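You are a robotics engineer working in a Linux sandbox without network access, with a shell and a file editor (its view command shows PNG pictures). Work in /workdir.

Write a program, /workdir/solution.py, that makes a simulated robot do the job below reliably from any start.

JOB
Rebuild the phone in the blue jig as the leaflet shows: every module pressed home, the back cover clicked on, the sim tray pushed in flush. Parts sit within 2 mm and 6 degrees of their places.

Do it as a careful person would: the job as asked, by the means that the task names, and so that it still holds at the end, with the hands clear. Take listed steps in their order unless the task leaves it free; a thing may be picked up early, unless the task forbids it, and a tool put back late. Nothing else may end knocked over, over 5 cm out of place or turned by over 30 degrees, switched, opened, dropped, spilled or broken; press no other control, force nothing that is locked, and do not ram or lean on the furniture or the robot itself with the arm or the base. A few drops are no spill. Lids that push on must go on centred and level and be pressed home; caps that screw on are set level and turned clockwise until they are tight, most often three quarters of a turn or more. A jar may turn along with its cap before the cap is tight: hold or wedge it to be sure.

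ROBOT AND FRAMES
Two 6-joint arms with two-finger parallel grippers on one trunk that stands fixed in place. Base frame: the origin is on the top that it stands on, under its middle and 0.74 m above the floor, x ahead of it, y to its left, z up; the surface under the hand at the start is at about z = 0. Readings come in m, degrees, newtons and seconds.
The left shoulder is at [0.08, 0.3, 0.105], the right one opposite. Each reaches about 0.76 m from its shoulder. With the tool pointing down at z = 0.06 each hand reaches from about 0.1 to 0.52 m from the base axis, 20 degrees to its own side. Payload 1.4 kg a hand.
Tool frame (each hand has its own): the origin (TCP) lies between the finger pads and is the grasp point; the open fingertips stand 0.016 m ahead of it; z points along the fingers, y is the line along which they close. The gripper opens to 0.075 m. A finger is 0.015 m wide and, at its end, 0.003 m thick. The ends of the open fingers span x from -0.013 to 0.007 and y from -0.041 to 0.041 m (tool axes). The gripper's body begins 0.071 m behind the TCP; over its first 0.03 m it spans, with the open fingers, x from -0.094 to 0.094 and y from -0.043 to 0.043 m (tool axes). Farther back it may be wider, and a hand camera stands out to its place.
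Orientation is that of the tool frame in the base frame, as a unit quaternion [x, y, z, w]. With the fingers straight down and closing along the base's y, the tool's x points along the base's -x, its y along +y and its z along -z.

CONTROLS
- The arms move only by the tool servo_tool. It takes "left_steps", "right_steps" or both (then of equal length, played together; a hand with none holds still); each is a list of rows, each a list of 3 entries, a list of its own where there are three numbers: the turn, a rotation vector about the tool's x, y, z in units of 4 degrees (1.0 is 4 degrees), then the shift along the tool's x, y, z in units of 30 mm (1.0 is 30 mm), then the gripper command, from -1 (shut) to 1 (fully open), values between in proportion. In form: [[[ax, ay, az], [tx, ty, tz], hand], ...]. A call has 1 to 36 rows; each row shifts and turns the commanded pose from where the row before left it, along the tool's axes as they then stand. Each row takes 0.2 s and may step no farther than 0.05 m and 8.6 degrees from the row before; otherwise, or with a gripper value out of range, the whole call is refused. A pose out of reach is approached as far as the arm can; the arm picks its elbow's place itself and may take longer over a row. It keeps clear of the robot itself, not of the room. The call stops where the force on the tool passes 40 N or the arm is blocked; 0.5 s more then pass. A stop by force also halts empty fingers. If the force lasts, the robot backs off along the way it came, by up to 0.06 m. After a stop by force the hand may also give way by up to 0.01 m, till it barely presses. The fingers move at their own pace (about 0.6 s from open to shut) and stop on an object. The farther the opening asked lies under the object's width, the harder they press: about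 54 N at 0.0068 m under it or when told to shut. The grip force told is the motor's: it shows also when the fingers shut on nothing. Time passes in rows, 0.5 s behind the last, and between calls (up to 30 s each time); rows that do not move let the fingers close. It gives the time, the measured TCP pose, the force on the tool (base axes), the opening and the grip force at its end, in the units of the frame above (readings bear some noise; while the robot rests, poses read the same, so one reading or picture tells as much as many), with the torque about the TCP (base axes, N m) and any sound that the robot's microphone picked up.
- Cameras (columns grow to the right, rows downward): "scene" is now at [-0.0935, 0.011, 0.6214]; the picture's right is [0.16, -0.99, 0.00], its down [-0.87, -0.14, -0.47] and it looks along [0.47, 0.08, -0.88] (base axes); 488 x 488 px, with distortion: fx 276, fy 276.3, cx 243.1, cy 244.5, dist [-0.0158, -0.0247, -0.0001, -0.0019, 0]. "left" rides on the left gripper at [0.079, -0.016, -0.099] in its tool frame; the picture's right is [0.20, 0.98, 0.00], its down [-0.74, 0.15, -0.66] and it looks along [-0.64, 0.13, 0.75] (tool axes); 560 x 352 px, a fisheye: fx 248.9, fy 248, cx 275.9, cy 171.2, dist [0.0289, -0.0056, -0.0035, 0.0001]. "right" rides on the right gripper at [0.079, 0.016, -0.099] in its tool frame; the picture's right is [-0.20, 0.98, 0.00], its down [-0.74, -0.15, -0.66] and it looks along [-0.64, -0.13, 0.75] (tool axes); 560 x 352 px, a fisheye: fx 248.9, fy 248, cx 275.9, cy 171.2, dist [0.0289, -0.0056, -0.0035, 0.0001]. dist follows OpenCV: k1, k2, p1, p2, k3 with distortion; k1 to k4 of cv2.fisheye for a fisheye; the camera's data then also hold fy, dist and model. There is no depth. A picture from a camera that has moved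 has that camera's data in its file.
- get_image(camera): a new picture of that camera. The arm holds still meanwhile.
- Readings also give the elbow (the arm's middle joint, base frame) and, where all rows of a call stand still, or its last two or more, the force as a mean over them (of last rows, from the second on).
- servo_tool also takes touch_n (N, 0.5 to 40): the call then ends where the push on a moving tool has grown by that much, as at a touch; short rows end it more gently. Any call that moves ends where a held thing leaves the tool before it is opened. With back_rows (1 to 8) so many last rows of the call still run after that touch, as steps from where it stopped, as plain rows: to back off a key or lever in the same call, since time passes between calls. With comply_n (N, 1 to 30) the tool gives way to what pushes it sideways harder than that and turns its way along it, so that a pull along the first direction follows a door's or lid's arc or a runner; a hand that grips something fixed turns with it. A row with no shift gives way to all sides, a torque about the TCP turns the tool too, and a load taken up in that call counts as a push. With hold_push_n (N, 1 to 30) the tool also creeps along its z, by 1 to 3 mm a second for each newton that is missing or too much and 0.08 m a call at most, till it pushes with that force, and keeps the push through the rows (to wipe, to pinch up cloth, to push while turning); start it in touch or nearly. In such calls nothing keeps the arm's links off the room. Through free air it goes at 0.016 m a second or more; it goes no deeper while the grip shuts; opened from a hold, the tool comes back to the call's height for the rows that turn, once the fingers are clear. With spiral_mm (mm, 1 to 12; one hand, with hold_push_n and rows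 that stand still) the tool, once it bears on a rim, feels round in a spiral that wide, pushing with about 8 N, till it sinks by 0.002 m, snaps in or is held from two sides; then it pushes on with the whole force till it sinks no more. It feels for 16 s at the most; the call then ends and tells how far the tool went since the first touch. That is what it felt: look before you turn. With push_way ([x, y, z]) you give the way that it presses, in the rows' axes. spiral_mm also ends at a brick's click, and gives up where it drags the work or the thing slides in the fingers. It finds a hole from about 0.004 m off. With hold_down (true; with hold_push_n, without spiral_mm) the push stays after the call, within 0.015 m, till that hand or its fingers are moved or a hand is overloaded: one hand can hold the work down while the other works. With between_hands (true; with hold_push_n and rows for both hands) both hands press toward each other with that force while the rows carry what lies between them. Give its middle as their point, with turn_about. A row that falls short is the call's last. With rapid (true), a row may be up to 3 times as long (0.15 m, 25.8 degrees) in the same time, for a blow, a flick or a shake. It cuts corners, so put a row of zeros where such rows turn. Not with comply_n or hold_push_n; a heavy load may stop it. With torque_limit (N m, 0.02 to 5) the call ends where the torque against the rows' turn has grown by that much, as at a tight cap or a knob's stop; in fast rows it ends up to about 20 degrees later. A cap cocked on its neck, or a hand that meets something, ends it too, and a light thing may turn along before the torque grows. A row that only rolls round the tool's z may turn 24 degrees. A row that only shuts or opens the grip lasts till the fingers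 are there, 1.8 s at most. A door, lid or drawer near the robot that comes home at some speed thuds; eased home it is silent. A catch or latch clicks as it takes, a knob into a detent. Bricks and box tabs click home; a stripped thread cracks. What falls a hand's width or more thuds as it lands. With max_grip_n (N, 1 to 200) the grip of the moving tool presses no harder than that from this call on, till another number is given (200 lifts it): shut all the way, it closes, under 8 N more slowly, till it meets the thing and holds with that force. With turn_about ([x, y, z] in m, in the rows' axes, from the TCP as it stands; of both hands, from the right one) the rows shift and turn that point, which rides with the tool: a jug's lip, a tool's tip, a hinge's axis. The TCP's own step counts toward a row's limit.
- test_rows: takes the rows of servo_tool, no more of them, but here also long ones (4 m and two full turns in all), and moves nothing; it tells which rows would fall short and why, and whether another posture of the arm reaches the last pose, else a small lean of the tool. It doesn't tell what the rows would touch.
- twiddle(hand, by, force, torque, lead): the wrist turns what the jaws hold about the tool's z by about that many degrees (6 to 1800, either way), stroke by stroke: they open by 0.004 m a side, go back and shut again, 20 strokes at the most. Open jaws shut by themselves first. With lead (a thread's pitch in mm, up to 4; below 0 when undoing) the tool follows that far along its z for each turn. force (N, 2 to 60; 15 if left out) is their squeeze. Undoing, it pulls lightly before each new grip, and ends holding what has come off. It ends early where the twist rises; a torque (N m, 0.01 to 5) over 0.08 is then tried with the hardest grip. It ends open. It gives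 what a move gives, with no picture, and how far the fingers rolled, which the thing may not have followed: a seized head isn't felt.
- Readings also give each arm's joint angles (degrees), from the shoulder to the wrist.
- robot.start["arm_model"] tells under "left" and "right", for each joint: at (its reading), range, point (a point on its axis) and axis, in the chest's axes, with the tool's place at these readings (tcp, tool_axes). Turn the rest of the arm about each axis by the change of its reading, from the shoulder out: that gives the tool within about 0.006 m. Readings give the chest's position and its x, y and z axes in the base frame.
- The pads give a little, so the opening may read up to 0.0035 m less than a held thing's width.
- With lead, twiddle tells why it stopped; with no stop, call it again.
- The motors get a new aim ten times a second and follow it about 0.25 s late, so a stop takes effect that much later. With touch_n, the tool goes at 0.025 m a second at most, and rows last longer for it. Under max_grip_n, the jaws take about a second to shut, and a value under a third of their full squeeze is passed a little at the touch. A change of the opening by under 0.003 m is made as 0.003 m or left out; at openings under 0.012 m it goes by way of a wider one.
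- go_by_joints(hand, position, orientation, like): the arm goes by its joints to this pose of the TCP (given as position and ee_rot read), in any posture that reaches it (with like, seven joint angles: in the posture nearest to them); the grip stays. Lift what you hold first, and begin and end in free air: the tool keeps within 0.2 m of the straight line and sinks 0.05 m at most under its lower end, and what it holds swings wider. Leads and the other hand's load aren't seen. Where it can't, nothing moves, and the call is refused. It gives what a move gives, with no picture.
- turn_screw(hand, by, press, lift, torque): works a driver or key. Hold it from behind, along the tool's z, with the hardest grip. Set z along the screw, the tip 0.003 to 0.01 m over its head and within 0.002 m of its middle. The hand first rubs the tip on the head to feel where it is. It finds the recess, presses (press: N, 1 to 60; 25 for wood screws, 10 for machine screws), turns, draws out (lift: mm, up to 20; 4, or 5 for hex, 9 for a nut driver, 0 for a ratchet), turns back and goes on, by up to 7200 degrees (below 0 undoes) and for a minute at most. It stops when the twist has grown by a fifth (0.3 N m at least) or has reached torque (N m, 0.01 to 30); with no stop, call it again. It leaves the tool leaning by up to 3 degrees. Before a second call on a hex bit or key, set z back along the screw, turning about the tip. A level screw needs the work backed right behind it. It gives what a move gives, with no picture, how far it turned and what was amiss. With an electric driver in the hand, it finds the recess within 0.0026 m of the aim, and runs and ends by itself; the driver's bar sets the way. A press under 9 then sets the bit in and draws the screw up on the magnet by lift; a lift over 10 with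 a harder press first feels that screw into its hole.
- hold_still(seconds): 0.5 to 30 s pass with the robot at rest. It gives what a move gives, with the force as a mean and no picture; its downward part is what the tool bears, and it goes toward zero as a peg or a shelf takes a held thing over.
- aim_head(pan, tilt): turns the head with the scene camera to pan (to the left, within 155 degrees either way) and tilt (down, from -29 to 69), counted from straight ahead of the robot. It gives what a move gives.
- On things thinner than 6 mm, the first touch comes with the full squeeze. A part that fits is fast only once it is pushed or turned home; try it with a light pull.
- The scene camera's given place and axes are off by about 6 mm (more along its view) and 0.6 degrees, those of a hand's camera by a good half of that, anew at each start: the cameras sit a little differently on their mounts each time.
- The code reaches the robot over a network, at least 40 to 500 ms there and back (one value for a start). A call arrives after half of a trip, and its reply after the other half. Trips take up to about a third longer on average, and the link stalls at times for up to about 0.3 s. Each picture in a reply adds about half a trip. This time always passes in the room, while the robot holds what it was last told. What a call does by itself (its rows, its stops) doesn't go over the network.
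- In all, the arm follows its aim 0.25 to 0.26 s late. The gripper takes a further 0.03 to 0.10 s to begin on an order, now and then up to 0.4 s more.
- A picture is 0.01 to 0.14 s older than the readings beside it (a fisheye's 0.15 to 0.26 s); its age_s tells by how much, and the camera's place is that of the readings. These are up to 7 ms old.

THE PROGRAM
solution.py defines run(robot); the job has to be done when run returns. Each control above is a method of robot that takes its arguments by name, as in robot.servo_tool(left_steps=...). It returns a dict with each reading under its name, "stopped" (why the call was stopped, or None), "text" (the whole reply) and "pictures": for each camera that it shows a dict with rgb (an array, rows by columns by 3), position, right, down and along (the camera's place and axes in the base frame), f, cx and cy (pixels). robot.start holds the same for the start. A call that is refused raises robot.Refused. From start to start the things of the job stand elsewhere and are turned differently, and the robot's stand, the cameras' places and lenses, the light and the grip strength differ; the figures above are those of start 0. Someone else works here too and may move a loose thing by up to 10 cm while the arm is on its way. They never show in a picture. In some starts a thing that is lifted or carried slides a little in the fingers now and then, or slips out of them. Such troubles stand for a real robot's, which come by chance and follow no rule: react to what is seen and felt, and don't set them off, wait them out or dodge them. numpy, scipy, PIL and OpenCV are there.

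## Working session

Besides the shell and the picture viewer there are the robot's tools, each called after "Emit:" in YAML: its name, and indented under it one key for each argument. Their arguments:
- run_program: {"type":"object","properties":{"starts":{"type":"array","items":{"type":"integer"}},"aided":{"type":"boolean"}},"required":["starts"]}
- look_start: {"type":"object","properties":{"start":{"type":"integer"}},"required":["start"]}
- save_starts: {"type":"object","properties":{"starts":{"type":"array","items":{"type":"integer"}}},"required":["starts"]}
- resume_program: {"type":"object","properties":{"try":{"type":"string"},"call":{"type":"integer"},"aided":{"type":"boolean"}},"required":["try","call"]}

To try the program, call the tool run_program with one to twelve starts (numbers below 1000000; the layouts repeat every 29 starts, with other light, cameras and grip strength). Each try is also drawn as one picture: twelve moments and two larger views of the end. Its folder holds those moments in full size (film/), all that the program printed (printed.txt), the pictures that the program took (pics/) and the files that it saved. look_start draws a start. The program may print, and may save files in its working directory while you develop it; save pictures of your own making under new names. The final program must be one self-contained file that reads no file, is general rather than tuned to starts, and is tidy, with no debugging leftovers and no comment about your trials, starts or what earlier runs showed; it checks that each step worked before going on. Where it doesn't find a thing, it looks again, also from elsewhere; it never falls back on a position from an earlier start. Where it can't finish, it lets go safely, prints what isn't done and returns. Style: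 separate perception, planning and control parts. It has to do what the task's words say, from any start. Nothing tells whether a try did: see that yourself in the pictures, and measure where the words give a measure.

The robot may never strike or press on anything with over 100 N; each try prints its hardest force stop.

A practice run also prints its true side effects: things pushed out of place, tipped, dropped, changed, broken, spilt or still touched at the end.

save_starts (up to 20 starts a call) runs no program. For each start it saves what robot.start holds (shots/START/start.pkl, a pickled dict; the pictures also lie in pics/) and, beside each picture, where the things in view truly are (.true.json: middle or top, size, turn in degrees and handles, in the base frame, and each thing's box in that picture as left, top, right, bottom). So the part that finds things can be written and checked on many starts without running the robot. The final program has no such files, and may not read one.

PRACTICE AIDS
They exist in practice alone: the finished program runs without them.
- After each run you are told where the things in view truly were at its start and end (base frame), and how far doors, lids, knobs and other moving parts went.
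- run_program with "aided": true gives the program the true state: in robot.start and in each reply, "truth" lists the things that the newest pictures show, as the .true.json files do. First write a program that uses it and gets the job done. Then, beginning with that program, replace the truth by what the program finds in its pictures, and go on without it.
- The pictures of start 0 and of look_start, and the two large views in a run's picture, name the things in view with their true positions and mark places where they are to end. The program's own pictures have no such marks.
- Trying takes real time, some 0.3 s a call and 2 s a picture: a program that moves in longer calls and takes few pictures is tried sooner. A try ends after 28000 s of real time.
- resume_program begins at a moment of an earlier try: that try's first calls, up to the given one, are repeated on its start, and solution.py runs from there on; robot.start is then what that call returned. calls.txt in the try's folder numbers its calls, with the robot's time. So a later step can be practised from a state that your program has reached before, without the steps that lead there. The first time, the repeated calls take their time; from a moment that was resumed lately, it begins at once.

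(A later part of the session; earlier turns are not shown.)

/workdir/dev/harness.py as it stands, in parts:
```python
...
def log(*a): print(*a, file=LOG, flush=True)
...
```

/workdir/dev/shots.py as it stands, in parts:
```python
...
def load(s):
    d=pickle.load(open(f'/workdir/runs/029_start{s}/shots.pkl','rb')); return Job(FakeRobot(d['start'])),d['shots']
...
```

Emit:
run_program:
  starts: [124,125,126,127,128,129,130,131,132,133,134,135]
  aided: true

```text
start 124: the program ran to its end; ended at 748 s after 627 calls; force stops 0; side effects: none; picture: runs/039_start124/film.png
truly, at the start (base frame, m): earpiece middle [0.276, 0.186, 0.017], turned -83.0 degrees; vibration motor middle [0.347, -0.177, 0.017], turned -94.0 degrees; phone battery middle [0.289, -0.147, 0.017], turned -94.0 degrees; loaded sim tray middle [0.222, 0.153, 0.015], turned -83.0 degrees; main board middle [0.168, 0.205, 0.016], turned -83.0 degrees; shield plate middle [0.165, 0.146, 0.015], turned -83.0 degrees; radio shield middle [0.281, 0.148, 0.015], turned -83.0 degrees; large camera middle [0.23, 0.218, 0.018], turned -83.0 degrees; small camera middle [0.272, 0.223, 0.018], turned -83.0 degrees; port board middle [0.285, -0.213, 0.016], turned -94.0 degrees; loudspeaker middle [0.344, -0.217, 0.017], turned -94.0 degrees; link strip middle [0.393, -0.175, 0.017], turned -94.0 degrees; back cover middle [0.126, -0.066, 0.004], turned 69.0 degrees; thumb nut middle [0.418, 0.39, 0.015], turned 90.0 degrees; beeper middle [0.362, 0.394, 0.014], turned -90.0 degrees; coin battery middle [0.332, 0.394, 0.016], turned -90.0 degrees
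truly, at the end (base frame, m): loaded sim tray middle [0.303, 0.049, 0.025], turned -91.0 degrees; back cover middle [0.318, 0.02, 0.031], turned -90.0 degrees; socket clamp middle [0.272, 0.408, 0.016], turned -90.0 degrees; coin battery middle [0.332, 0.394, 0.016], turned -90.0 degrees; chip rest middle [0.308, 0.44, 0.01], turned -90.0 degrees; beeper middle [0.362, 0.394, 0.014], turned -90.0 degrees; flash drive middle [0.324, 0.458, 0.016], turned -90.0 degrees; processor middle [0.266, 0.48, 0.017], turned -90.0 degrees; hard disk middle [0.36, 0.47, 0.056], turned 0.0 degrees; board rest middle [0.217, 0.181, 0.008], turned -83.0 degrees; module rest middle [0.333, -0.174, 0.007], turned -94.0 degrees; thumb nut middle [0.418, 0.39, 0.015], turned 90.0 degrees; thumb nut middle [0.478, 0.39, 0.015], turned 90.0 degrees; open phone frame middle [0.318, 0.02, 0.026], turned -90.0 degrees; computer test frame middle [0.333, 0.68, 0.025], turned -90.0 degrees; heat sink middle [0.488, 0.62, 0.006], turned -90.0 degrees

start 125: the program ran to its end; ended at 771 s after 650 calls; force stops 0; side effects: none; picture: runs/039_start125/film.png
truly, at the start (base frame, m): earpiece middle [0.351, 0.277, 0.017], turned -99.0 degrees; vibration motor middle [0.416, -0.094, 0.017], turned -81.0 degrees; phone battery middle [0.353, -0.078, 0.017], turned -81.0 degrees; loaded sim tray middle [0.29, 0.26, 0.015], turned -99.0 degrees; main board middle [0.252, 0.324, 0.016], turned -99.0 degrees; shield plate middle [0.234, 0.269, 0.015], turned -99.0 degrees; radio shield middle [0.346, 0.24, 0.015], turned -99.0 degrees; large camera middle [0.315, 0.321, 0.018], turned -99.0 degrees; small camera middle [0.357, 0.315, 0.018], turned -99.0 degrees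; port board middle [0.364, -0.143, 0.016], turned -81.0 degrees; loudspeaker middle [0.422, -0.134, 0.017], turned -81.0 degrees; link strip middle [0.461, -0.081, 0.017], turned -81.0 degrees; back cover middle [0.443, 0.152, 0.004], turned 4.0 degrees; board rest middle [0.292, 0.288, 0.008], turned -99.0 degrees; thumb nut middle [0.418, 0.44, 0.015], turned 90.0 degrees; beeper middle [0.362, 0.444, 0.014], turned -90.0 degrees
truly, at the end (base frame, m): back cover middle [0.318, 0.07, 0.031], turned -90.0 degrees; board rest middle [0.292, 0.288, 0.008], turned -99.0 degrees; socket clamp middle [0.272, 0.458, 0.016], turned -90.0 degrees; coin battery middle [0.332, 0.444, 0.016], turned -90.0 degrees; beeper middle [0.362, 0.444, 0.014], turned -90.0 degrees; chip rest middle [0.308, 0.49, 0.01], turned -90.0 degrees; flash drive middle [0.324, 0.508, 0.016], turned -90.0 degrees; processor middle [0.266, 0.53, 0.017], turned -90.0 degrees; hard disk middle [0.36, 0.52, 0.056], turned 0.0 degrees; thumb nut middle [0.418, 0.44, 0.015], turned 90.0 degrees; open phone frame middle [0.318, 0.07, 0.026], turned -90.0 degrees; thumb nut middle [0.478, 0.44, 0.015], turned 90.0 degrees; module rest middle [0.402, -0.094, 0.007], turned -81.0 degrees; yellow cloth middle [0.274, -0.671, 0.003], its own corners [[0.094, -0.517, 0.003], [0.12, -0.838, 0.003], [0.443, -0.819, 0.003], [0.417, -0.497, 0.003]], 100% lying open; computer test frame middle [0.333, 0.73, 0.025], turned -90.0 degrees

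start 126: the program ran to its end; ended at 990 s after 777 calls; force stops 0; side effects: none; picture: runs/039_start126/film.png
truly, at the start (base frame, m): earpiece middle [0.389, 0.171, 0.017], turned -103.0 degrees; vibration motor middle [0.287, -0.19, 0.017], turned -115.0 degrees; phone battery middle [0.244, -0.141, 0.017], turned -115.0 degrees; loaded sim tray middle [0.327, 0.159, 0.015], turned -103.0 degrees; main board middle [0.294, 0.226, 0.016], turned -103.0 degrees; shield plate middle [0.271, 0.172, 0.015], turned -103.0 degrees; radio shield middle [0.38, 0.134, 0.015], turned -103.0 degrees; large camera middle [0.357, 0.217, 0.018], turned -103.0 degrees; small camera middle [0.398, 0.208, 0.018], turned -103.0 degrees; port board middle [0.216, -0.201, 0.016], turned -115.0 degrees; loudspeaker middle [0.269, -0.226, 0.017], turned -115.0 degrees; link strip middle [0.331, -0.204, 0.017], turned -115.0 degrees; back cover middle [0.424, -0.008, 0.004], turned 87.0 degrees; thumb nut middle [0.418, 0.39, 0.015], turned 90.0 degrees; beeper middle [0.362, 0.394, 0.014], turned -90.0 degrees; coin battery middle [0.332, 0.394, 0.016], turned -90.0 degrees
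truly, at the end (base frame, m): back cover middle [0.318, 0.02, 0.031], turned -90.0 degrees; socket clamp middle [0.272, 0.408, 0.016], turned -90.0 degrees; coin battery middle [0.332, 0.394, 0.016], turned -90.0 degrees; chip rest middle [0.308, 0.44, 0.01], turned -90.0 degrees; beeper middle [0.362, 0.394, 0.014], turned -90.0 degrees; processor middle [0.266, 0.48, 0.017], turned -90.0 degrees; flash drive middle [0.324, 0.458, 0.016], turned -90.0 degrees; hard disk middle [0.36, 0.47, 0.056], turned 0.0 degrees; module rest middle [0.275, -0.182, 0.007], turned -115.0 degrees; board rest middle [0.331, 0.186, 0.008], turned -103.0 degrees; thumb nut middle [0.418, 0.39, 0.015], turned 90.0 degrees; thumb nut middle [0.478, 0.39, 0.015], turned 90.0 degrees; open phone frame middle [0.318, 0.02, 0.026], turned -90.0 degrees; computer test frame middle [0.333, 0.68, 0.025], turned -90.0 degrees; heat sink middle [0.488, 0.62, 0.006], turned -90.0 degrees; yellow cloth middle [0.274, -0.721, 0.003], its own corners [[0.094, -0.567, 0.003], [0.12, -0.888, 0.003], [0.443, -0.869, 0.003], [0.417, -0.547, 0.003]], 100% lying open
Trouble with the main board: the left hand did not get through: stopped in row 7 (left hand): the held thing left the tool; the commanded pose is now the measured one
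Trouble with the back cover: the back cover is not where it was

start 127: the program ran to its end; ended at 822 s after 655 calls; force stops 0; side effects: none; picture: runs/039_start127/film.png
truly, at the start (base frame, m): earpiece middle [0.406, 0.268, 0.017], turned -96.0 degrees; vibration motor middle [0.3, -0.104, 0.017], turned -73.0 degrees; phone battery middle [0.235, -0.097, 0.017], turned -73.0 degrees; loaded sim tray middle [0.345, 0.248, 0.015], turned -96.0 degrees; main board middle [0.305, 0.31, 0.016], turned -96.0 degrees; shield plate middle [0.289, 0.254, 0.015], turned -96.0 degrees; radio shield middle [0.402, 0.23, 0.015], turned -96.0 degrees; large camera middle [0.368, 0.31, 0.018], turned -96.0 degrees; small camera middle [0.41, 0.305, 0.018], turned -96.0 degrees; port board middle [0.256, -0.16, 0.016], turned -73.0 degrees; loudspeaker middle [0.312, -0.142, 0.017], turned -73.0 degrees; link strip middle [0.342, -0.084, 0.017], turned -73.0 degrees; back cover middle [0.436, 0.061, 0.004], turned 19.0 degrees; board rest middle [0.346, 0.276, 0.008], turned -96.0 degrees; open phone frame middle [0.318, 0.12, 0.026], turned -90.0 degrees; thumb nut middle [0.418, 0.49, 0.015], turned 90.0 degrees
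truly, at the end (base frame, m): back cover middle [0.318, 0.12, 0.031], turned -90.0 degrees; board rest middle [0.346, 0.276, 0.008], turned -96.0 degrees; socket clamp middle [0.272, 0.508, 0.016], turned -90.0 degrees; coin battery middle [0.332, 0.494, 0.016], turned -90.0 degrees; beeper middle [0.362, 0.494, 0.014], turned -90.0 degrees; open phone frame middle [0.318, 0.12, 0.026], turned -90.0 degrees; chip rest middle [0.308, 0.54, 0.01], turned -90.0 degrees; thumb nut middle [0.418, 0.49, 0.015], turned 90.0 degrees; module rest middle [0.286, -0.106, 0.007], turned -73.0 degrees; flash drive middle [0.324, 0.558, 0.016], turned -90.0 degrees; hard disk middle [0.36, 0.57, 0.056], turned 0.0 degrees; processor middle [0.266, 0.58, 0.017], turned -90.0 degrees; thumb nut middle [0.478, 0.49, 0.015], turned 90.0 degrees; yellow cloth middle [0.274, -0.621, 0.003], its own corners [[0.094, -0.467, 0.003], [0.12, -0.788, 0.003], [0.443, -0.769, 0.003], [0.417, -0.447, 0.003]], 100% lying open; phone leaflet middle [0.627, 0.12, 0.133], turned -90.0 degrees

start 128: the program ran to its end; ended at 938 s after 694 calls; force stops 0; side effects: none; picture: runs/039_start128/film.png
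truly, at the start (base frame, m): earpiece middle [0.343, 0.232, 0.017], turned -106.0 degrees; vibration motor middle [0.34, -0.211, 0.017], turned -98.0 degrees; phone battery middle [0.284, -0.177, 0.017], turned -98.0 degrees; loaded sim tray middle [0.28, 0.224, 0.015], turned -106.0 degrees; main board middle [0.251, 0.293, 0.016], turned -106.0 degrees; shield plate middle [0.225, 0.24, 0.015], turned -106.0 degrees; radio shield middle [0.332, 0.196, 0.015], turned -106.0 degrees; large camera middle [0.313, 0.281, 0.018], turned -106.0 degrees; small camera middle [0.353, 0.269, 0.018], turned -106.0 degrees; port board middle [0.276, -0.243, 0.016], turned -98.0 degrees; loudspeaker middle [0.334, -0.251, 0.017], turned -98.0 degrees; link strip middle [0.386, -0.212, 0.017], turned -98.0 degrees; back cover middle [0.418, 0.081, 0.004], turned -79.0 degrees; thumb nut middle [0.418, 0.39, 0.015], turned 90.0 degrees; beeper middle [0.362, 0.394, 0.014], turned -90.0 degrees; coin battery middle [0.332, 0.394, 0.016], turned -90.0 degrees
truly, at the end (base frame, m): loaded sim tray middle [0.303, 0.049, 0.025], turned -92.0 degrees; back cover middle [0.318, 0.02, 0.031], turned -90.0 degrees; socket clamp middle [0.272, 0.408, 0.016], turned -90.0 degrees; coin battery middle [0.332, 0.394, 0.016], turned -90.0 degrees; board rest middle [0.286, 0.251, 0.008], turned -106.0 degrees; chip rest middle [0.308, 0.44, 0.01], turned -90.0 degrees; beeper middle [0.362, 0.394, 0.014], turned -90.0 degrees; processor middle [0.266, 0.48, 0.017], turned -90.0 degrees; flash drive middle [0.324, 0.458, 0.016], turned -90.0 degrees; hard disk middle [0.36, 0.47, 0.056], turned 0.0 degrees; module rest middle [0.326, -0.208, 0.007], turned -98.0 degrees; thumb nut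 middle [0.418, 0.39, 0.015], turned 90.0 degrees; thumb nut middle [0.478, 0.39, 0.015], turned 90.0 degrees; open phone frame middle [0.318, 0.02, 0.026], turned -90.0 degrees; computer test frame middle [0.333, 0.68, 0.025], turned -90.0 degrees; heat sink middle [0.488, 0.62, 0.006], turned -90.0 degrees

start 129: the program ran to its end; ended at 927 s after 669 calls; force stops 0; side effects: none; picture: runs/039_start129/film.png
truly, at the start (base frame, m): earpiece middle [0.307, 0.218, 0.017], turned -108.0 degrees; vibration motor middle [0.389, -0.185, 0.017], turned -64.0 degrees; phone battery middle [0.324, -0.189, 0.017], turned -64.0 degrees; loaded sim tray middle [0.244, 0.212, 0.015], turned -108.0 degrees; main board middle [0.217, 0.281, 0.016], turned -108.0 degrees; shield plate middle [0.19, 0.229, 0.015], turned -108.0 degrees; radio shield middle [0.296, 0.182, 0.015], turned -108.0 degrees; large camera middle [0.279, 0.267, 0.018], turned -108.0 degrees; small camera middle [0.319, 0.254, 0.018], turned -108.0 degrees; port board middle [0.354, -0.247, 0.016], turned -64.0 degrees; loudspeaker middle [0.407, -0.221, 0.017], turned -64.0 degrees; link strip middle [0.427, -0.159, 0.017], turned -64.0 degrees; back cover middle [0.428, 0.081, 0.004], turned -74.0 degrees; thumb nut middle [0.418, 0.39, 0.015], turned 90.0 degrees; beeper middle [0.362, 0.394, 0.014], turned -90.0 degrees; coin battery middle [0.332, 0.394, 0.016], turned -90.0 degrees
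truly, at the end (base frame, m): loaded sim tray middle [0.303, 0.049, 0.025], turned -91.0 degrees; back cover middle [0.318, 0.02, 0.031], turned -90.0 degrees; socket clamp middle [0.272, 0.408, 0.016], turned -90.0 degrees; board rest middle [0.251, 0.239, 0.008], turned -108.0 degrees; coin battery middle [0.332, 0.394, 0.016], turned -90.0 degrees; chip rest middle [0.308, 0.44, 0.01], turned -90.0 degrees; beeper middle [0.362, 0.394, 0.014], turned -90.0 degrees; processor middle [0.266, 0.48, 0.017], turned -90.0 degrees; flash drive middle [0.324, 0.458, 0.016], turned -90.0 degrees; hard disk middle [0.36, 0.47, 0.056], turned 0.0 degrees; thumb nut middle [0.418, 0.39, 0.015], turned 90.0 degrees; module rest middle [0.375, -0.19, 0.007], turned -64.0 degrees; thumb nut middle [0.478, 0.39, 0.015], turned 90.0 degrees; open phone frame middle [0.318, 0.02, 0.026], turned -90.0 degrees; computer test frame middle [0.333, 0.68, 0.025], turned -90.0 degrees; heat sink middle [0.488, 0.62, 0.006], turned -90.0 degrees

start 130: the program ran to its end; ended at 894 s after 631 calls; force stops 0; side effects: none; picture: runs/039_start130/film.png
truly, at the start (base frame, m): earpiece middle [0.377, 0.113, 0.017], turned -120.0 degrees; vibration motor middle [0.339, -0.296, 0.017], turned -59.0 degrees; phone battery middle [0.274, -0.305, 0.017], turned -59.0 degrees; loaded sim tray middle [0.313, 0.119, 0.015], turned -120.0 degrees; main board middle [0.301, 0.193, 0.016], turned -120.0 degrees; shield plate middle [0.264, 0.148, 0.015], turned -120.0 degrees; radio shield middle [0.358, 0.08, 0.015], turned -120.0 degrees; large camera middle [0.359, 0.167, 0.018], turned -120.0 degrees; small camera middle [0.395, 0.146, 0.018], turned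 -120.0 degrees; port board middle [0.309, -0.361, 0.016], turned -59.0 degrees; loudspeaker middle [0.359, -0.331, 0.017], turned -59.0 degrees; link strip middle [0.375, -0.268, 0.017], turned -59.0 degrees; back cover middle [0.433, -0.039, 0.004], turned 143.0 degrees; thumb nut middle [0.418, 0.29, 0.015], turned 90.0 degrees; hard disk middle [0.36, 0.37, 0.056], turned 0.0 degrees; beeper middle [0.362, 0.294, 0.014], turned -90.0 degrees
truly, at the end (base frame, m): back cover middle [0.318, -0.08, 0.031], turned -90.0 degrees; socket clamp middle [0.272, 0.308, 0.016], turned -90.0 degrees; processor middle [0.266, 0.38, 0.017], turned -90.0 degrees; hard disk middle [0.36, 0.37, 0.056], turned 0.0 degrees; chip rest middle [0.308, 0.34, 0.01], turned -90.0 degrees; flash drive middle [0.324, 0.358, 0.016], turned -90.0 degrees; coin battery middle [0.332, 0.294, 0.016], turned -90.0 degrees; beeper middle [0.362, 0.294, 0.014], turned -90.0 degrees; module rest middle [0.326, -0.302, 0.007], turned -59.0 degrees; thumb nut middle [0.418, 0.29, 0.015], turned 90.0 degrees; board rest middle [0.326, 0.145, 0.008], turned -120.0 degrees; thumb nut middle [0.478, 0.29, 0.015], turned 90.0 degrees; open phone frame middle [0.318, -0.08, 0.026], turned -90.0 degrees; computer test frame middle [0.333, 0.58, 0.025], turned -90.0 degrees; heat sink middle [0.488, 0.52, 0.006], turned -90.0 degrees

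start 131: the program ran to its end; ended at 1062 s after 689 calls; force stops 0; side effects: none; picture: runs/039_start131/film.png
truly, at the start (base frame, m): earpiece middle [0.355, 0.178, 0.017], turned -87.0 degrees; vibration motor middle [0.341, -0.191, 0.017], turned -94.0 degrees; phone battery middle [0.283, -0.16, 0.017], turned -94.0 degrees; loaded sim tray middle [0.298, 0.149, 0.015], turned -87.0 degrees; main board middle [0.248, 0.205, 0.016], turned -87.0 degrees; shield plate middle [0.241, 0.147, 0.015], turned -87.0 degrees; radio shield middle [0.356, 0.14, 0.015], turned -87.0 degrees; large camera middle [0.311, 0.214, 0.018], turned -87.0 degrees; small camera middle [0.353, 0.216, 0.018], turned -87.0 degrees; port board middle [0.279, -0.226, 0.016], turned -94.0 degrees; loudspeaker middle [0.338, -0.231, 0.017], turned -94.0 degrees; link strip middle [0.387, -0.188, 0.017], turned -94.0 degrees; back cover middle [0.169, 0.037, 0.004], turned -175.0 degrees; thumb nut middle [0.418, 0.34, 0.015], turned 90.0 degrees; beeper middle [0.362, 0.344, 0.014], turned -90.0 degrees; coin battery middle [0.332, 0.344, 0.016], turned -90.0 degrees
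truly, at the end (base frame, m): loaded sim tray middle [0.303, -0.001, 0.025], turned -92.0 degrees; back cover middle [0.318, -0.03, 0.031], turned -90.0 degrees; socket clamp middle [0.272, 0.358, 0.016], turned -90.0 degrees; coin battery middle [0.332, 0.344, 0.016], turned -90.0 degrees; chip rest middle [0.308, 0.39, 0.01], turned -90.0 degrees; processor middle [0.266, 0.43, 0.017], turned -90.0 degrees; hard disk middle [0.36, 0.42, 0.056], turned 0.0 degrees; flash drive middle [0.324, 0.408, 0.016], turned -90.0 degrees; beeper middle [0.362, 0.344, 0.014], turned -90.0 degrees; board rest middle [0.295, 0.177, 0.008], turned -87.0 degrees; thumb nut middle [0.418, 0.34, 0.015], turned 90.0 degrees; module rest middle [0.327, -0.188, 0.007], turned -94.0 degrees; thumb nut middle [0.478, 0.34, 0.015], turned 90.0 degrees; open phone frame middle [0.318, -0.03, 0.026], turned -90.0 degrees; computer test frame middle [0.333, 0.63, 0.025], turned -90.0 degrees; heat sink middle [0.488, 0.57, 0.006], turned -90.0 degrees
Trouble with the battery: the right hand did not get through: stopped in row 5 (right hand): the held thing left the tool; the commanded pose is now the measured one
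Trouble with the battery: the right hand did not get through: stopped in row 12 (right hand): the held thing left the tool; the commanded pose is now the measured one

start 132: the program ran to its end; ended at 986 s after 792 calls; force stops 0; side effects: none; picture: runs/039_start132/film.png
truly, at the start (base frame, m): earpiece middle [0.296, 0.277, 0.017], turned -101.0 degrees; phone battery middle [0.152, -0.062, 0.017], turned -99.0 degrees; loaded sim tray middle [0.234, 0.262, 0.015], turned -101.0 degrees; main board middle [0.199, 0.328, 0.016], turned -101.0 degrees; shield plate middle [0.178, 0.273, 0.015], turned -101.0 degrees; radio shield middle [0.289, 0.239, 0.015], turned -101.0 degrees; large camera middle [0.262, 0.322, 0.018], turned -101.0 degrees; small camera middle [0.303, 0.314, 0.018], turned -101.0 degrees; port board middle [0.143, -0.128, 0.016], turned -99.0 degrees; loudspeaker middle [0.201, -0.137, 0.017], turned -99.0 degrees; link strip middle [0.254, -0.099, 0.017], turned -99.0 degrees; back cover middle [0.112, 0.115, 0.004], turned 171.0 degrees; thumb nut middle [0.428, 0.44, 0.015], turned 90.0 degrees; thumb nut middle [0.368, 0.44, 0.015], turned 90.0 degrees; phone leaflet middle [0.522, 0.167, 0.133], turned -101.0 degrees; beeper middle [0.312, 0.444, 0.014], turned -90.0 degrees
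truly, at the end (base frame, m): back cover middle [0.268, 0.07, 0.031], turned -90.0 degrees; board rest middle [0.237, 0.29, 0.008], turned -101.0 degrees; socket clamp middle [0.222, 0.458, 0.016], turned -90.0 degrees; coin battery middle [0.282, 0.444, 0.016], turned -90.0 degrees; beeper middle [0.312, 0.444, 0.014], turned -90.0 degrees; chip rest middle [0.258, 0.49, 0.01], turned -90.0 degrees; thumb nut middle [0.368, 0.44, 0.015], turned 90.0 degrees; hard disk middle [0.31, 0.52, 0.056], turned 0.0 degrees; flash drive middle [0.274, 0.508, 0.016], turned -90.0 degrees; processor middle [0.216, 0.53, 0.017], turned -90.0 degrees; thumb nut middle [0.428, 0.44, 0.015], turned 90.0 degrees; module rest middle [0.194, -0.093, 0.007], turned -99.0 degrees; open phone frame middle [0.268, 0.07, 0.026], turned -90.0 degrees; phone leaflet middle [0.522, 0.167, 0.133], turned -101.0 degrees; yellow cloth middle [0.224, -0.671, 0.003], its own corners [[0.044, -0.517, 0.003], [0.07, -0.838, 0.003], [0.393, -0.819, 0.003], [0.367, -0.497, 0.003]], 100% lying open; heat sink middle [0.438, 0.67, 0.006], turned -90.0 degrees
Trouble with the shield plate: the shield plate is not where it was

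start 133: the program ran to its end; ended at 875 s after 643 calls; force stops 0; side effects: none; picture: runs/039_start133/film.png
truly, at the start (base frame, m): earpiece middle [0.338, 0.333, 0.017], turned -106.0 degrees; phone battery middle [0.192, -0.087, 0.017], turned -70.0 degrees; loaded sim tray middle [0.275, 0.324, 0.015], turned -106.0 degrees; main board middle [0.246, 0.393, 0.016], turned -106.0 degrees; shield plate middle [0.22, 0.34, 0.015], turned -106.0 degrees; radio shield middle [0.328, 0.296, 0.015], turned -106.0 degrees; large camera middle [0.308, 0.381, 0.018], turned -106.0 degrees; small camera middle [0.349, 0.369, 0.018], turned -106.0 degrees; port board middle [0.215, -0.149, 0.016], turned -70.0 degrees; loudspeaker middle [0.27, -0.129, 0.017], turned -70.0 degrees; link strip middle [0.298, -0.071, 0.017], turned -70.0 degrees; back cover middle [0.381, 0.077, 0.004], turned -129.0 degrees; board rest middle [0.281, 0.351, 0.008], turned -106.0 degrees; thumb nut middle [0.368, 0.49, 0.015], turned 90.0 degrees; thumb nut middle [0.428, 0.49, 0.015], turned 90.0 degrees; open phone frame middle [0.268, 0.12, 0.026], turned -90.0 degrees
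truly, at the end (base frame, m): back cover middle [0.268, 0.12, 0.031], turned -90.0 degrees; board rest middle [0.281, 0.351, 0.008], turned -106.0 degrees; coin battery middle [0.282, 0.494, 0.016], turned -90.0 degrees; socket clamp middle [0.222, 0.508, 0.016], turned -90.0 degrees; beeper middle [0.312, 0.494, 0.014], turned -90.0 degrees; open phone frame middle [0.268, 0.12, 0.026], turned -90.0 degrees; thumb nut middle [0.368, 0.49, 0.015], turned 90.0 degrees; chip rest middle [0.258, 0.54, 0.01], turned -90.0 degrees; flash drive middle [0.274, 0.558, 0.016], turned -90.0 degrees; hard disk middle [0.31, 0.57, 0.056], turned 0.0 degrees; module rest middle [0.243, -0.095, 0.007], turned -70.0 degrees; thumb nut middle [0.428, 0.49, 0.015], turned 90.0 degrees; processor middle [0.216, 0.58, 0.017], turned -90.0 degrees; yellow cloth middle [0.224, -0.621, 0.003], its own corners [[0.044, -0.467, 0.003], [0.07, -0.788, 0.003], [0.393, -0.769, 0.003], [0.367, -0.447, 0.003]], 100% lying open; phone leaflet middle [0.568, 0.089, 0.133], turned -89.0 degrees

start 134: the program ran to its end; ended at 890 s after 643 calls; force stops 0; side effects: none; picture: runs/039_start134/film.png
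truly, at the start (base frame, m): earpiece middle [0.344, 0.259, 0.017], turned -84.0 degrees; phone battery middle [0.17, -0.162, 0.017], turned -101.0 degrees; loaded sim tray middle [0.289, 0.226, 0.015], turned -84.0 degrees; main board middle [0.236, 0.279, 0.016], turned -84.0 degrees; shield plate middle [0.232, 0.22, 0.015], turned -84.0 degrees; radio shield middle [0.348, 0.221, 0.015], turned -84.0 degrees; large camera middle [0.298, 0.292, 0.018], turned -84.0 degrees; small camera middle [0.34, 0.296, 0.018], turned -84.0 degrees; port board middle [0.158, -0.227, 0.016], turned -101.0 degrees; loudspeaker middle [0.216, -0.238, 0.017], turned -101.0 degrees; link strip middle [0.27, -0.202, 0.017], turned -101.0 degrees; back cover middle [0.163, 0.023, 0.004], turned 14.0 degrees; thumb nut middle [0.418, 0.39, 0.015], turned 90.0 degrees; beeper middle [0.362, 0.394, 0.014], turned -90.0 degrees; coin battery middle [0.332, 0.394, 0.016], turned -90.0 degrees; board rest middle [0.284, 0.254, 0.008], turned -84.0 degrees
truly, at the end (base frame, m): loaded sim tray middle [0.303, 0.049, 0.025], turned -91.0 degrees; back cover middle [0.318, 0.02, 0.031], turned -90.0 degrees; socket clamp middle [0.272, 0.408, 0.016], turned -90.0 degrees; board rest middle [0.284, 0.254, 0.008], turned -84.0 degrees; coin battery middle [0.332, 0.394, 0.016], turned -90.0 degrees; beeper middle [0.362, 0.394, 0.014], turned -90.0 degrees; chip rest middle [0.308, 0.44, 0.01], turned -90.0 degrees; hard disk middle [0.36, 0.47, 0.056], turned 0.0 degrees; flash drive middle [0.324, 0.458, 0.016], turned -90.0 degrees; processor middle [0.266, 0.48, 0.017], turned -90.0 degrees; module rest middle [0.211, -0.194, 0.007], turned -101.0 degrees; thumb nut middle [0.418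, 0.39, 0.015], turned 90.0 degrees; thumb nut middle [0.478, 0.39, 0.015], turned 90.0 degrees; open phone frame middle [0.318, 0.02, 0.026], turned -90.0 degrees; computer test frame middle [0.333, 0.68, 0.025], turned -90.0 degrees; heat sink middle [0.488, 0.62, 0.006], turned -90.0 degrees

start 135: the program ran to its end; ended at 1153 s after 819 calls; force stops 0; side effects: none; picture: runs/039_start135/film.png
truly, at the start (base frame, m): earpiece middle [0.276, 0.194, 0.017], turned -107.0 degrees; phone battery middle [0.166, -0.158, 0.017], turned -86.0 degrees; loaded sim tray middle [0.213, 0.186, 0.015], turned -107.0 degrees; main board middle [0.184, 0.255, 0.016], turned -107.0 degrees; shield plate middle [0.158, 0.202, 0.015], turned -107.0 degrees; radio shield middle [0.265, 0.158, 0.015], turned -107.0 degrees; large camera middle [0.247, 0.243, 0.018], turned -107.0 degrees; small camera middle [0.287, 0.23, 0.018], turned -107.0 degrees; port board middle [0.172, -0.224, 0.016], turned -86.0 degrees; loudspeaker middle [0.231, -0.22, 0.017], turned -86.0 degrees; link strip middle [0.273, -0.17, 0.017], turned -86.0 degrees; back cover middle [0.332, -0.031, 0.004], turned 31.0 degrees; thumb nut middle [0.378, 0.39, 0.015], turned 90.0 degrees; thumb nut middle [0.318, 0.39, 0.015], turned 90.0 degrees; beeper middle [0.262, 0.394, 0.014], turned -90.0 degrees; coin battery middle [0.232, 0.394, 0.016], turned -90.0 degrees
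truly, at the end (base frame, m): back cover middle [0.218, 0.02, 0.031], turned -90.0 degrees; coin battery middle [0.232, 0.394, 0.016], turned -90.0 degrees; beeper middle [0.262, 0.394, 0.014], turned -90.0 degrees; thumb nut middle [0.318, 0.39, 0.015], turned 90.0 degrees; hard disk middle [0.26, 0.47, 0.056], turned 0.0 degrees; socket clamp middle [0.172, 0.408, 0.016], turned -90.0 degrees; chip rest middle [0.208, 0.44, 0.01], turned -90.0 degrees; flash drive middle [0.224, 0.458, 0.016], turned -90.0 degrees; board rest middle [0.219, 0.213, 0.008], turned -107.0 degrees; thumb nut middle [0.378, 0.39, 0.015], turned 90.0 degrees; processor middle [0.166, 0.48, 0.017], turned -90.0 degrees; module rest middle [0.214, -0.179, 0.007], turned -86.0 degrees; open phone frame middle [0.218, 0.02, 0.026], turned -90.0 degrees; heat sink middle [0.388, 0.62, 0.006], turned -90.0 degrees; computer test frame middle [0.233, 0.68, 0.025], turned -90.0 degrees; yellow cloth middle [0.174, -0.721, 0.003], its own corners [[-0.006, -0.567, 0.003], [0.02, -0.888, 0.003], [0.343, -0.869, 0.003], [0.317, -0.547, 0.003]], 100% lying open
Trouble with the vibration motor: the vibration motor is not at its seat
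Trouble with the vibration motor: the vibration motor is not where it was
Trouble with the vibration motor: the fingers missed the vibration motor
Trouble with the sim tray: the left hand did not get through: out of reach
Trouble with the sim tray: the left hand did not get through: out of reach
Trouble with the sim tray: the left hand did not get through: out of reach
Trouble with the sim tray: the left hand did not get through: out of reach
```

```bash
cd /workdir; cat > dev/t82.py <<'E'
"""one line per run: deviations of the final truth from the seats"""
import glob,sys,pickle,re,numpy as np
SEAT={'port board':(0,-57,27),'main board':(0,29,29),'radio shield':(15,37,31),'shield plate':(-10,29,31),'earpiece':(-17,55,28),'small camera':(2,55,28),'large camera':(18,55,28),'vibration motor':(6,-43,28),'loudspeaker':(-14,-43,28),'battery':(-5.5,-12,28),'link strip':(22,-18,30),'back cover':(0,0,31),'sim tray':(-14.7,29,25)}
for d in sorted(glob.glob('runs/%s*'%sys.argv[1])):
    rec=pickle.load(open(d+'/rec.pkl','rb'))['rec']; last={}; frame=None
    for n,(name,k,r) in enumerate(rec):
        tr=r.get('truth') or []
        f=[t for t in tr if 'phone frame' in t['name'] and 'centre' in t]
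        if not f: continue
        f=f[0]; a=np.radians(f['yaw']+90); R=np.array([[np.cos(a),np.sin(a)],[-np.sin(a),np.cos(a)]])
        for t in tr:
            for p in SEAT:
                if p in t['name'] and 'centre' in t and not(p=='battery' and 'phone' not in t['name']):
                    c=np.array(t['centre'])*1000; last[p]=(np.r_[R@(c[:2]-np.array(f['centre'][:2])*1000),c[2]]-SEAT[p],t['tilt'],t['yaw']-f['yaw'],n)
    bad=['%s %s tilt %d yaw %d @%d'%(p,v[0].round(),v[1],v[2],v[3]) for p,v in last.items() if abs(v[0][:2]).max()>1.6 or abs(v[0][2])>0.9 or v[1]>2 or (p not in('vibration motor',) and min(abs((v[2]+45)%90-45),99)>3)]
    print(d[5:],len(rec),'calls','missing',[p for p in SEAT if p not in last] or '', bad or 'ok')
E
python dev/t82.py 039
```

```text
039_start124 627 calls missing  ok
039_start125 650 calls missing  ok
039_start126 777 calls missing  ok
039_start127 655 calls missing  ok
039_start128 694 calls missing  ok
039_start129 669 calls missing  ok
039_start130 631 calls missing  ok
039_start131 689 calls missing  ok
039_start132 792 calls missing  ok
039_start133 643 calls missing  ok
039_start134 643 calls missing  ok
039_start135 819 calls missing  ok
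```

```bash
cd /workdir && awk '/fit_in vibration/{f=1} /fit_in battery/{f=0} f' runs/039_start135/log.txt | grep -v "^   #" | cut -c1-230 | sed -n 1,90p
```

```text
== @309 fit_in vibration motor wall 691
== @309 fetch vibration motor wall 691
== @309 choose vibration motor  wall 691
== @310 pick vibration motor right yaw 0 pitch 0 cost 0.0 wall 691
L76 mod m0.90 s2.8 jump [-0.3  0.6  0.2] tip [14.1 -1.2 53. ] | m0.84 e0.57 px477 rel [ 0.3  0.2  0.   0.  -0.  -3.4] TRUE [ 228. -180.   17.] 4 tilt 0
L77 mod m0.88 s1.5 jump [ 0.2  0.  -0.1] tip [14.1 -1.5 25.8] | m0.88 e0.74 px591 rel [ 0.3  0.1  0.   0.   0.  -1.2] TRUE [ 228. -180.   17.] 4 tilt 0
L78 mod m0.87 s1.0 jump [ 0.1 -0.1 -0.2] tip [14.6 -2.3 16.7] | m0.79 e0.73 px627 rel [ 0.5 -0.   0.   0.   0.  -1.4] TRUE [ 228. -180.   17.] 4 tilt 0
held off [-0.98 -0.   -0.38  0.   -0.4   0.  ]
== @321 lay_in vibration motor wall 707
L79 jig m0.91 s2.8 jump [ 0.2  0.3 -0.8] tip [  8.1 -44.7  45.6] | m0.83 e0.69 px262 rel [ 0.3 -1.  17.2 -0.5  8.8  0.2] TRUE [225. -25.  45.] 1 tilt 0
drift [ 0.39 -0.01 -0.04] [-0.01  8.3   0.04]
ADOPT [ 0.24 -0.01  0.17]
L80 jig m0.89 s1.9 jump [-0.7  0.2  0.2] tip [  6.2 -43.3  38.3] | m0.81 e0.76 px260 rel [-0.5  0.4 10.4  0.  -6.7 -0.1] TRUE [223. -23.  38.] 0 tilt 9
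drift [-0.53 -0.05 -0.69] [-0.03 -6.76  0.01]
L81 jig m0.89 s1.0 jump [ 0.3 -0.1  0.2] tip [  7.6 -44.1  37.2] | m0.80 e0.72 px256 rel [ 0.7 -0.5  9.4 -0.2 -7.9 -0.2] TRUE [224. -24.  37.] 0 tilt 9
drift [-0.43 -0.04 -0.81] [-0.02 -7.84  0.03]
drop 4.8635271428571425 hover 8.2
L82 jig m0.89 s0.4 jump [-0.2  0.1 -0.1] tip [  7.3 -44.   33.6] | m0.80 e0.68 px205 rel [-0.  -0.3  5.7 -0.1 -5.   0.1] TRUE [224. -24.  33.] 1 tilt 9
drift [ 0.01 -0.05 -0.85] [-0.04 -4.86  0.02]
release [ 0.12 -0.29  0.03]
L83 jig m0.89 s0.5 jump [ 0.  -0.1 -0. ] tip [  7.4 -42.7  45.8] | m0.91 e0.58 px355 rel [-0.1 -0.1  0.4 -1.2  0.1 -2.3] TRUE [224. -24.  28.] 1 tilt 0
== @343 press vibration motor right yaw 0 pitch 0 cost 0.0  wall 743
== @343 bear_on vibration motor right yaw 0 pitch 0 cost 0.0  wall 743
L84 jig m0.91 s1.8 jump [ 0.9 -0.1 -0.1] tip [  6.9 -44.5  35.4]
L85 jig m0.91 s1.4 jump [-0.3  0.2 -0.3] tip [  6.1 -44.2  35.2]
touch [-0.79 -0.85 -0.33]
after [-0.26  4.31 -3.15] [] 0.7385190976653462
== @354 lies_home vibration motor wall 764
L86 jig m0.88 s2.0 jump [0.7 0.8 0.5] tip [-14.9 -44.2  53.2] | m0.65 e-0.07 px438 rel [ 0.4 -0.4 -1.5 -0.6 -2.1  2.8] TRUE [226. -23.  30.] 90 tilt 90
L87 jig m0.92 s3.7 jump [ 1.3  1.  -1. ] tip [ 26.4 -44.4  51.1] | m0.71 e-0.15 px498 rel [ 1.5 -0.   0.4 -0.6  0.9 11.3] TRUE [226. -23.  30.] 90 tilt 90
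L88 jig m0.89 s2.5 jump [ 1.9 -1.1 -0.2] tip [  8.1 -24.1  53.3] | m0.68 e-0.09 px507 rel [ 1.3 -0.1  1.1  0.6  0.2  2. ] TRUE [226. -23.  30.] 90 tilt 90
L89 jig m0.89 s1.6 jump [ 0.1 -0.  -0.6] tip [  6.9 -65.6  53.5] | m0.66 e-0.24 px526 rel [ 1.4  0.8  1.1 -2.1 -1.   4.9] TRUE [226. -23.  30.] 90 tilt 90
L90 jig m0.92 s2.4 jump [ 0.5 -0.  -0.1] tip [ 20.9 -56.3  52.3] | m0.80 e-0.26 px493 rel [ 1.4  0.2  0.3 -0.7 -0.6 -0.5] TRUE [226. -23.  30.] 90 tilt 90
TROUBLE vibration motor the vibration motor is not at its seat
== @373 recover vibration motor wall 807
== @373 survey wall 807
afar 0.57 0.85 [215.  19.]
afar 0.54 0.56 [215.  19.]
afar 0.31 0.34 [263.  65.]
afar 0.68 0.88 [216. 214.]
afar 0.63 0.73 [215. 214.]
afar 0.31 0.47 [251. 203.]
afar 0.52 0.8 [ 208. -181.]
afar 0.74 0.73 [329. -32.]
afar 0.62 0.67 [329. -32.]
afar 0.54 0.58 [347. -21.]
== @375 find vibration motor  wall 814
search [(np.float64(0.99), array([225., -22.,  31.]), -2, 90), (np.float64(0.82), array([228., -21.,  30.]), 37, 159)]
== @378 confirm vibration motor  wall 832
confirm [(np.float64(1.3), array([228., -22.,  31.]), 0, 90), (np.float64(1.27), array([229., -21.,  31.]), 12, 94)]
NOTE vibration motor jig [228. -22.  31.] 0 tilt 90 TRUE (array([226., -23.,  30.]), 90.0, 90, array([23., 37.]))
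== @381 fetch vibration motor wall 846
== @381 turn_over vibration motor  wall 846
TURN right 2 [  0.     5.    -0.83  97.52 -97.52  45.48] 2.406294926959065 tip [ 360.  -150.    11.6] [-0.    0.71 -0.71] tilt 5.000000000000064
== @383 pick vibration motor right yaw 90 pitch -50 cost 10.0 wall 855
L94 jig m0.79 s4.6 jump [-1.3 -1.7 -0.2] tip [  8.4 -39.3  54. ] | m0.82 e0.42 px426 rel [ 2.   4.3  4.7 90.1  1.9 -1. ] TRUE [226. -23.  30.] 90 tilt 90
L95 jig m0.76 s3.4 jump [-0.2  0.5  0.7] tip [  7.9 -42.2  43.2] | m0.80 e0.31 px422 rel [ 1.7  1.1  5.8 89.1  0.8  1.3] TRUE [226. -23.  30.] 90 tilt 90
L96 jig m0.74 s2.8 jump [ 1.1 -0.6 -0.3] tip [  8.6 -44.7  36.8] | m0.82 e0.13 px391 rel [ 1.8 -2.   6.1 88.2 -3.6  5.8] TRUE [226. -23.  30.] 90 tilt 90
L97 jig m0.75 s1.7 jump [-0.2 -0.4  0.2] tip [  6.7 -58.1  40.8] | m0.78 e0.01 px596 rel [  0.7 -14.2   9.8  88.2  -4.5   8. ] TRUE [226. -23.  30.] 90 tilt 90
TROUBLE vibration motor the vibration motor is not where it was
== @393 recover vibration motor wall 875
== @393 survey wall 875
afar 0.57 0.85 [215.  19.]
afar 0.55 0.56 [215.  19.]
afar 0.31 0.34 [263.  65.]
afar 0.68 0.88 [216. 214.]
afar 0.63 0.73 [215. 214.]
afar 0.31 0.53 [240. 206.]
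afar 0.52 0.8 [ 208. -180.]
afar 0.74 0.73 [329. -32.]
afar 0.62 0.67 [329. -32.]
afar 0.54 0.58 [347. -21.]
== @395 find vibration motor  wall 884
search [(np.float64(0.95), array([225., -21.,  31.]), -5, 90), (np.float64(0.83), array([228., -21.,  31.]), -154, 160), (np.float64(0.8), array([227., -21.,  30.]), 0, 180)]
== @398 confirm vibration motor  wall 903
confirm [(np.float64(1.4), array([227., -21.,  31.]), -3, 90), (np.float64(1.06), array([226., -22.,  31.]), -5, 90)]
NOTE vibration motor jig [227. -21.  31.] -3 tilt 90 TRUE (array([226., -23.,  30.]), 90.0, 90, array([23., 37.]))
== @401 fetch vibration motor wall 917
== @401 turn_over vibration motor  wall 917
TURN right 2 [  0.     4.24  -1.31  90.73 -90.73  52.38] 2.4835170017990134 tip [ 360.  -150.    11.6] [-0.    0.71 -0.71] tilt 14.99999999999997
== @403 pick vibration motor right yaw 90 pitch -60 cost 7.5 wall 925
L101 jig m0.79 s2.2 jump [ 0.5 -0.2  0.5] tip [  7.3 -39.2  51.7] | m0.84 e0.35 px452 rel [ 2.2  4.3  4.5 91.5 -0.1 -3.9] TRUE [226. -23.  30.] 90 tilt 90
L102 jig m0.78 s2.7 jump [-0.9  0.2  0.2] tip [  6.6 -41.5  41.5] | m0.84 e0.38 px481 rel [ 1.7  1.8  6.1 91.9  3.6 -3.9] TRUE [226. -23.  30.] 90 tilt 90
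L103 jig m0.77 s3.4 jump [ 0.8 -0.5  0.1] tip [  8.3 -41.4  35.8] | m0.81 e0.43 px503 rel [ 1.6  1.4  6.7 91.  -4.3  2.5] TRUE [226. -23.  30.] 90 tilt 90
L104 jig m0.79 s1.4 jump [ 0.3 -0.3 -0.4] tip [  8.3 -40.7  35.6] | m0.78 e0.45 px499 rel [ 1.5  2.3  6.2 90.7 -1.8  0.4] TRUE [226. -22.  30.] 90 tilt 90
TROUBLE vibration motor the fingers missed the vibration motor
== @414 recover vibration motor wall 957
== @414 survey wall 957
afar 0.56 0.87 [215.  20.]
afar 0.54 0.57 [215.  19.]
```

```bash
cd /workdir && cat > dev/t83.py <<'E'
import glob,re,sys,collections,numpy as np
np.set_printoptions(precision=1,suppress=True,linewidth=200)
D=collections.defaultdict(list)
for f in sorted(sum([glob.glob('runs/%s*/log.txt'%a) for a in sys.argv[1:]],[])):
    for l in open(f):
        m=re.match(r'== @\d+ bear_on (.*?) (left|right) yaw (\S+) pitch (\S+) cost \S+( +)wall',l)
        if m: part=m.group(1); stroke=len(m.group(5))>2; g=m.group(2,3,4)
        if l.startswith('touch'): t=np.array(re.findall(r'-?\d+\.\d*',l)[:3],float)
        if l.startswith('after'):
            a=np.array(re.findall(r'-?\d+\.\d*',l)[:3],float); D[part,stroke].append((t,a,f[5:17],g))
for k,v in D.items():
    t=np.array([x[0] for x in v]); a=np.array([x[1] for x in v]); s=np.linalg.norm((a-t)[:,:2],axis=1)
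    print(k,len(v),'touch off',np.percentile(np.linalg.norm(t[:,:2],axis=1),[50,100]),'slide',np.percentile(s,[50,90,100]),'z',np.percentile(a[:,2],[0,50,100]), [(v[i][2],v[i][3],(a-t)[i]) for i in np.argsort(-s)[:2] if s[i]>2.5 and not k[1]])
E
python dev/t83.py 039 038 036; awk '/bear_on vibration/{f=1} /lies_home/{if(f)exit} f' runs/039_start135/log.txt | grep "#" | cut -c1-120
```

```text
   #344 servo right rows 3  t=380.6 F=[-0.9, 0.5, 0.4] op=0.0 gf=40.4 
   #345 servo right rows 2  t=381.6 F=[-0.1, -1.2, 0.7] op=0.0 gf=39.5 
   #346 picture 84 right
   #347 servo right rows 2  t=383.4 F=[0.3, 1.0, -0.3] op=0.0 gf=39.6 
   #348 servo right rows 2  t=384.4 F=[0.0, 0.9, -0.2] op=0.0 gf=39.9 
   #349 picture 85 right
   #350 servo right rows 4  t=386.5 F=[-0.3, 0.0, 3.7] op=0.0 gf=40.2 
   #351 servo right rows 3  t=387.7 F=[0.8, -0.1, 9.2] op=0.0 gf=39.9 
   #352 servo right rows 3  t=389.0 F=[1.0, -0.1, 15.1] op=0.0 gf=39.7 
   #353 servo right rows 5  t=390.7 F=[2.3, 3.5, 0.0] op=0.0 gf=39.9 
   #354 servo right rows 3  t=391.9 F=[0.5, -0.9, -0.8] op=0.0 gf=40.8 Traceback (most recent call last):
  File "/workdir/dev/t83.py", line 10, in <module>
    a=np.array(re.findall(r'-?\d+\.\d*',l)[:3],float); D[part,stroke].append((t,a,f[5:17],g))
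                                                         ^^^^
NameError: name 'part' is not defined
```

```bash
cd /workdir && python dev/t83.py 039 038
```

```text
('port board', False) 16 touch off [0.6 1.3] slide [1.  1.7 2. ] z [-0.2  0.3  1.9] []
('main board', False) 16 touch off [0.6 1.2] slide [0.7 1.4 1.6] z [-0.8 -0.1  0.4] []
('radio shield', False) 16 touch off [0.6 1.3] slide [0.8 1.1 1.4] z [-0.1  0.5  1.4] []
('shield plate', False) 16 touch off [0.8 1.8] slide [0.8 1.5 1.9] z [-0.5  0.4  1.6] []
('earpiece', False) 20 touch off [0.6 1.4] slide [0.7 1.6 1.9] z [-0.9 -0.1  1.8] []
('earpiece', True) 16 touch off [0.7 1.4] slide [0.6 1.4 1.6] z [-0.3  0.1  1.6] []
('small camera', False) 16 touch off [0.6 1.7] slide [0.7 1.2 1.5] z [-0.9 -0.1  0.6] []
('large camera', False) 16 touch off [0.7 1.4] slide [0.7 1.3 1.7] z [-0.5  0.3  0.8] []
('loudspeaker', False) 16 touch off [0.6 1.4] slide [1.3 1.6 1.8] z [-0.8 -0.1  0.9] []
('vibration motor', False) 37 touch off [0.8 1.7] slide [1.2 1.9 5.2] z [-3.1 -0.1  1.5] [('039_start135', ('right', '0', '0'), array([ 0.5,  5.2, -2.8])), ('039_start126', ('right', '0', '0'), array([-2.5,  1.1, -0.4]))]
('vibration motor', True) 16 touch off [0.9 2.4] slide [1.  3.3 4.9] z [-3.8  0.   4.4] []
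('battery', False) 31 touch off [0.6 1.7] slide [ 0.6  1.5 18. ] z [-0.6 -0.1 41.9] [('038_start95/', ('right', '90', '0'), array([11.1, 14.2, 39.7]))]
('battery', True) 84 touch off [0.7 2.1] slide [0.7 1.5 2.8] z [-1.1  0.   1.8] []
('link strip', False) 14 touch off [0.6 1.4] slide [0.5 1.1 1.5] z [-0.6  0.4  0.9] []
('back cover', False) 14 touch off [0.8 1.6] slide [0.9 2.  2.8] z [-1.8 -0.9 -0.2] [('039_start130', ('right', '90', '5'), array([-2.6,  1. , -0.9]))]
```

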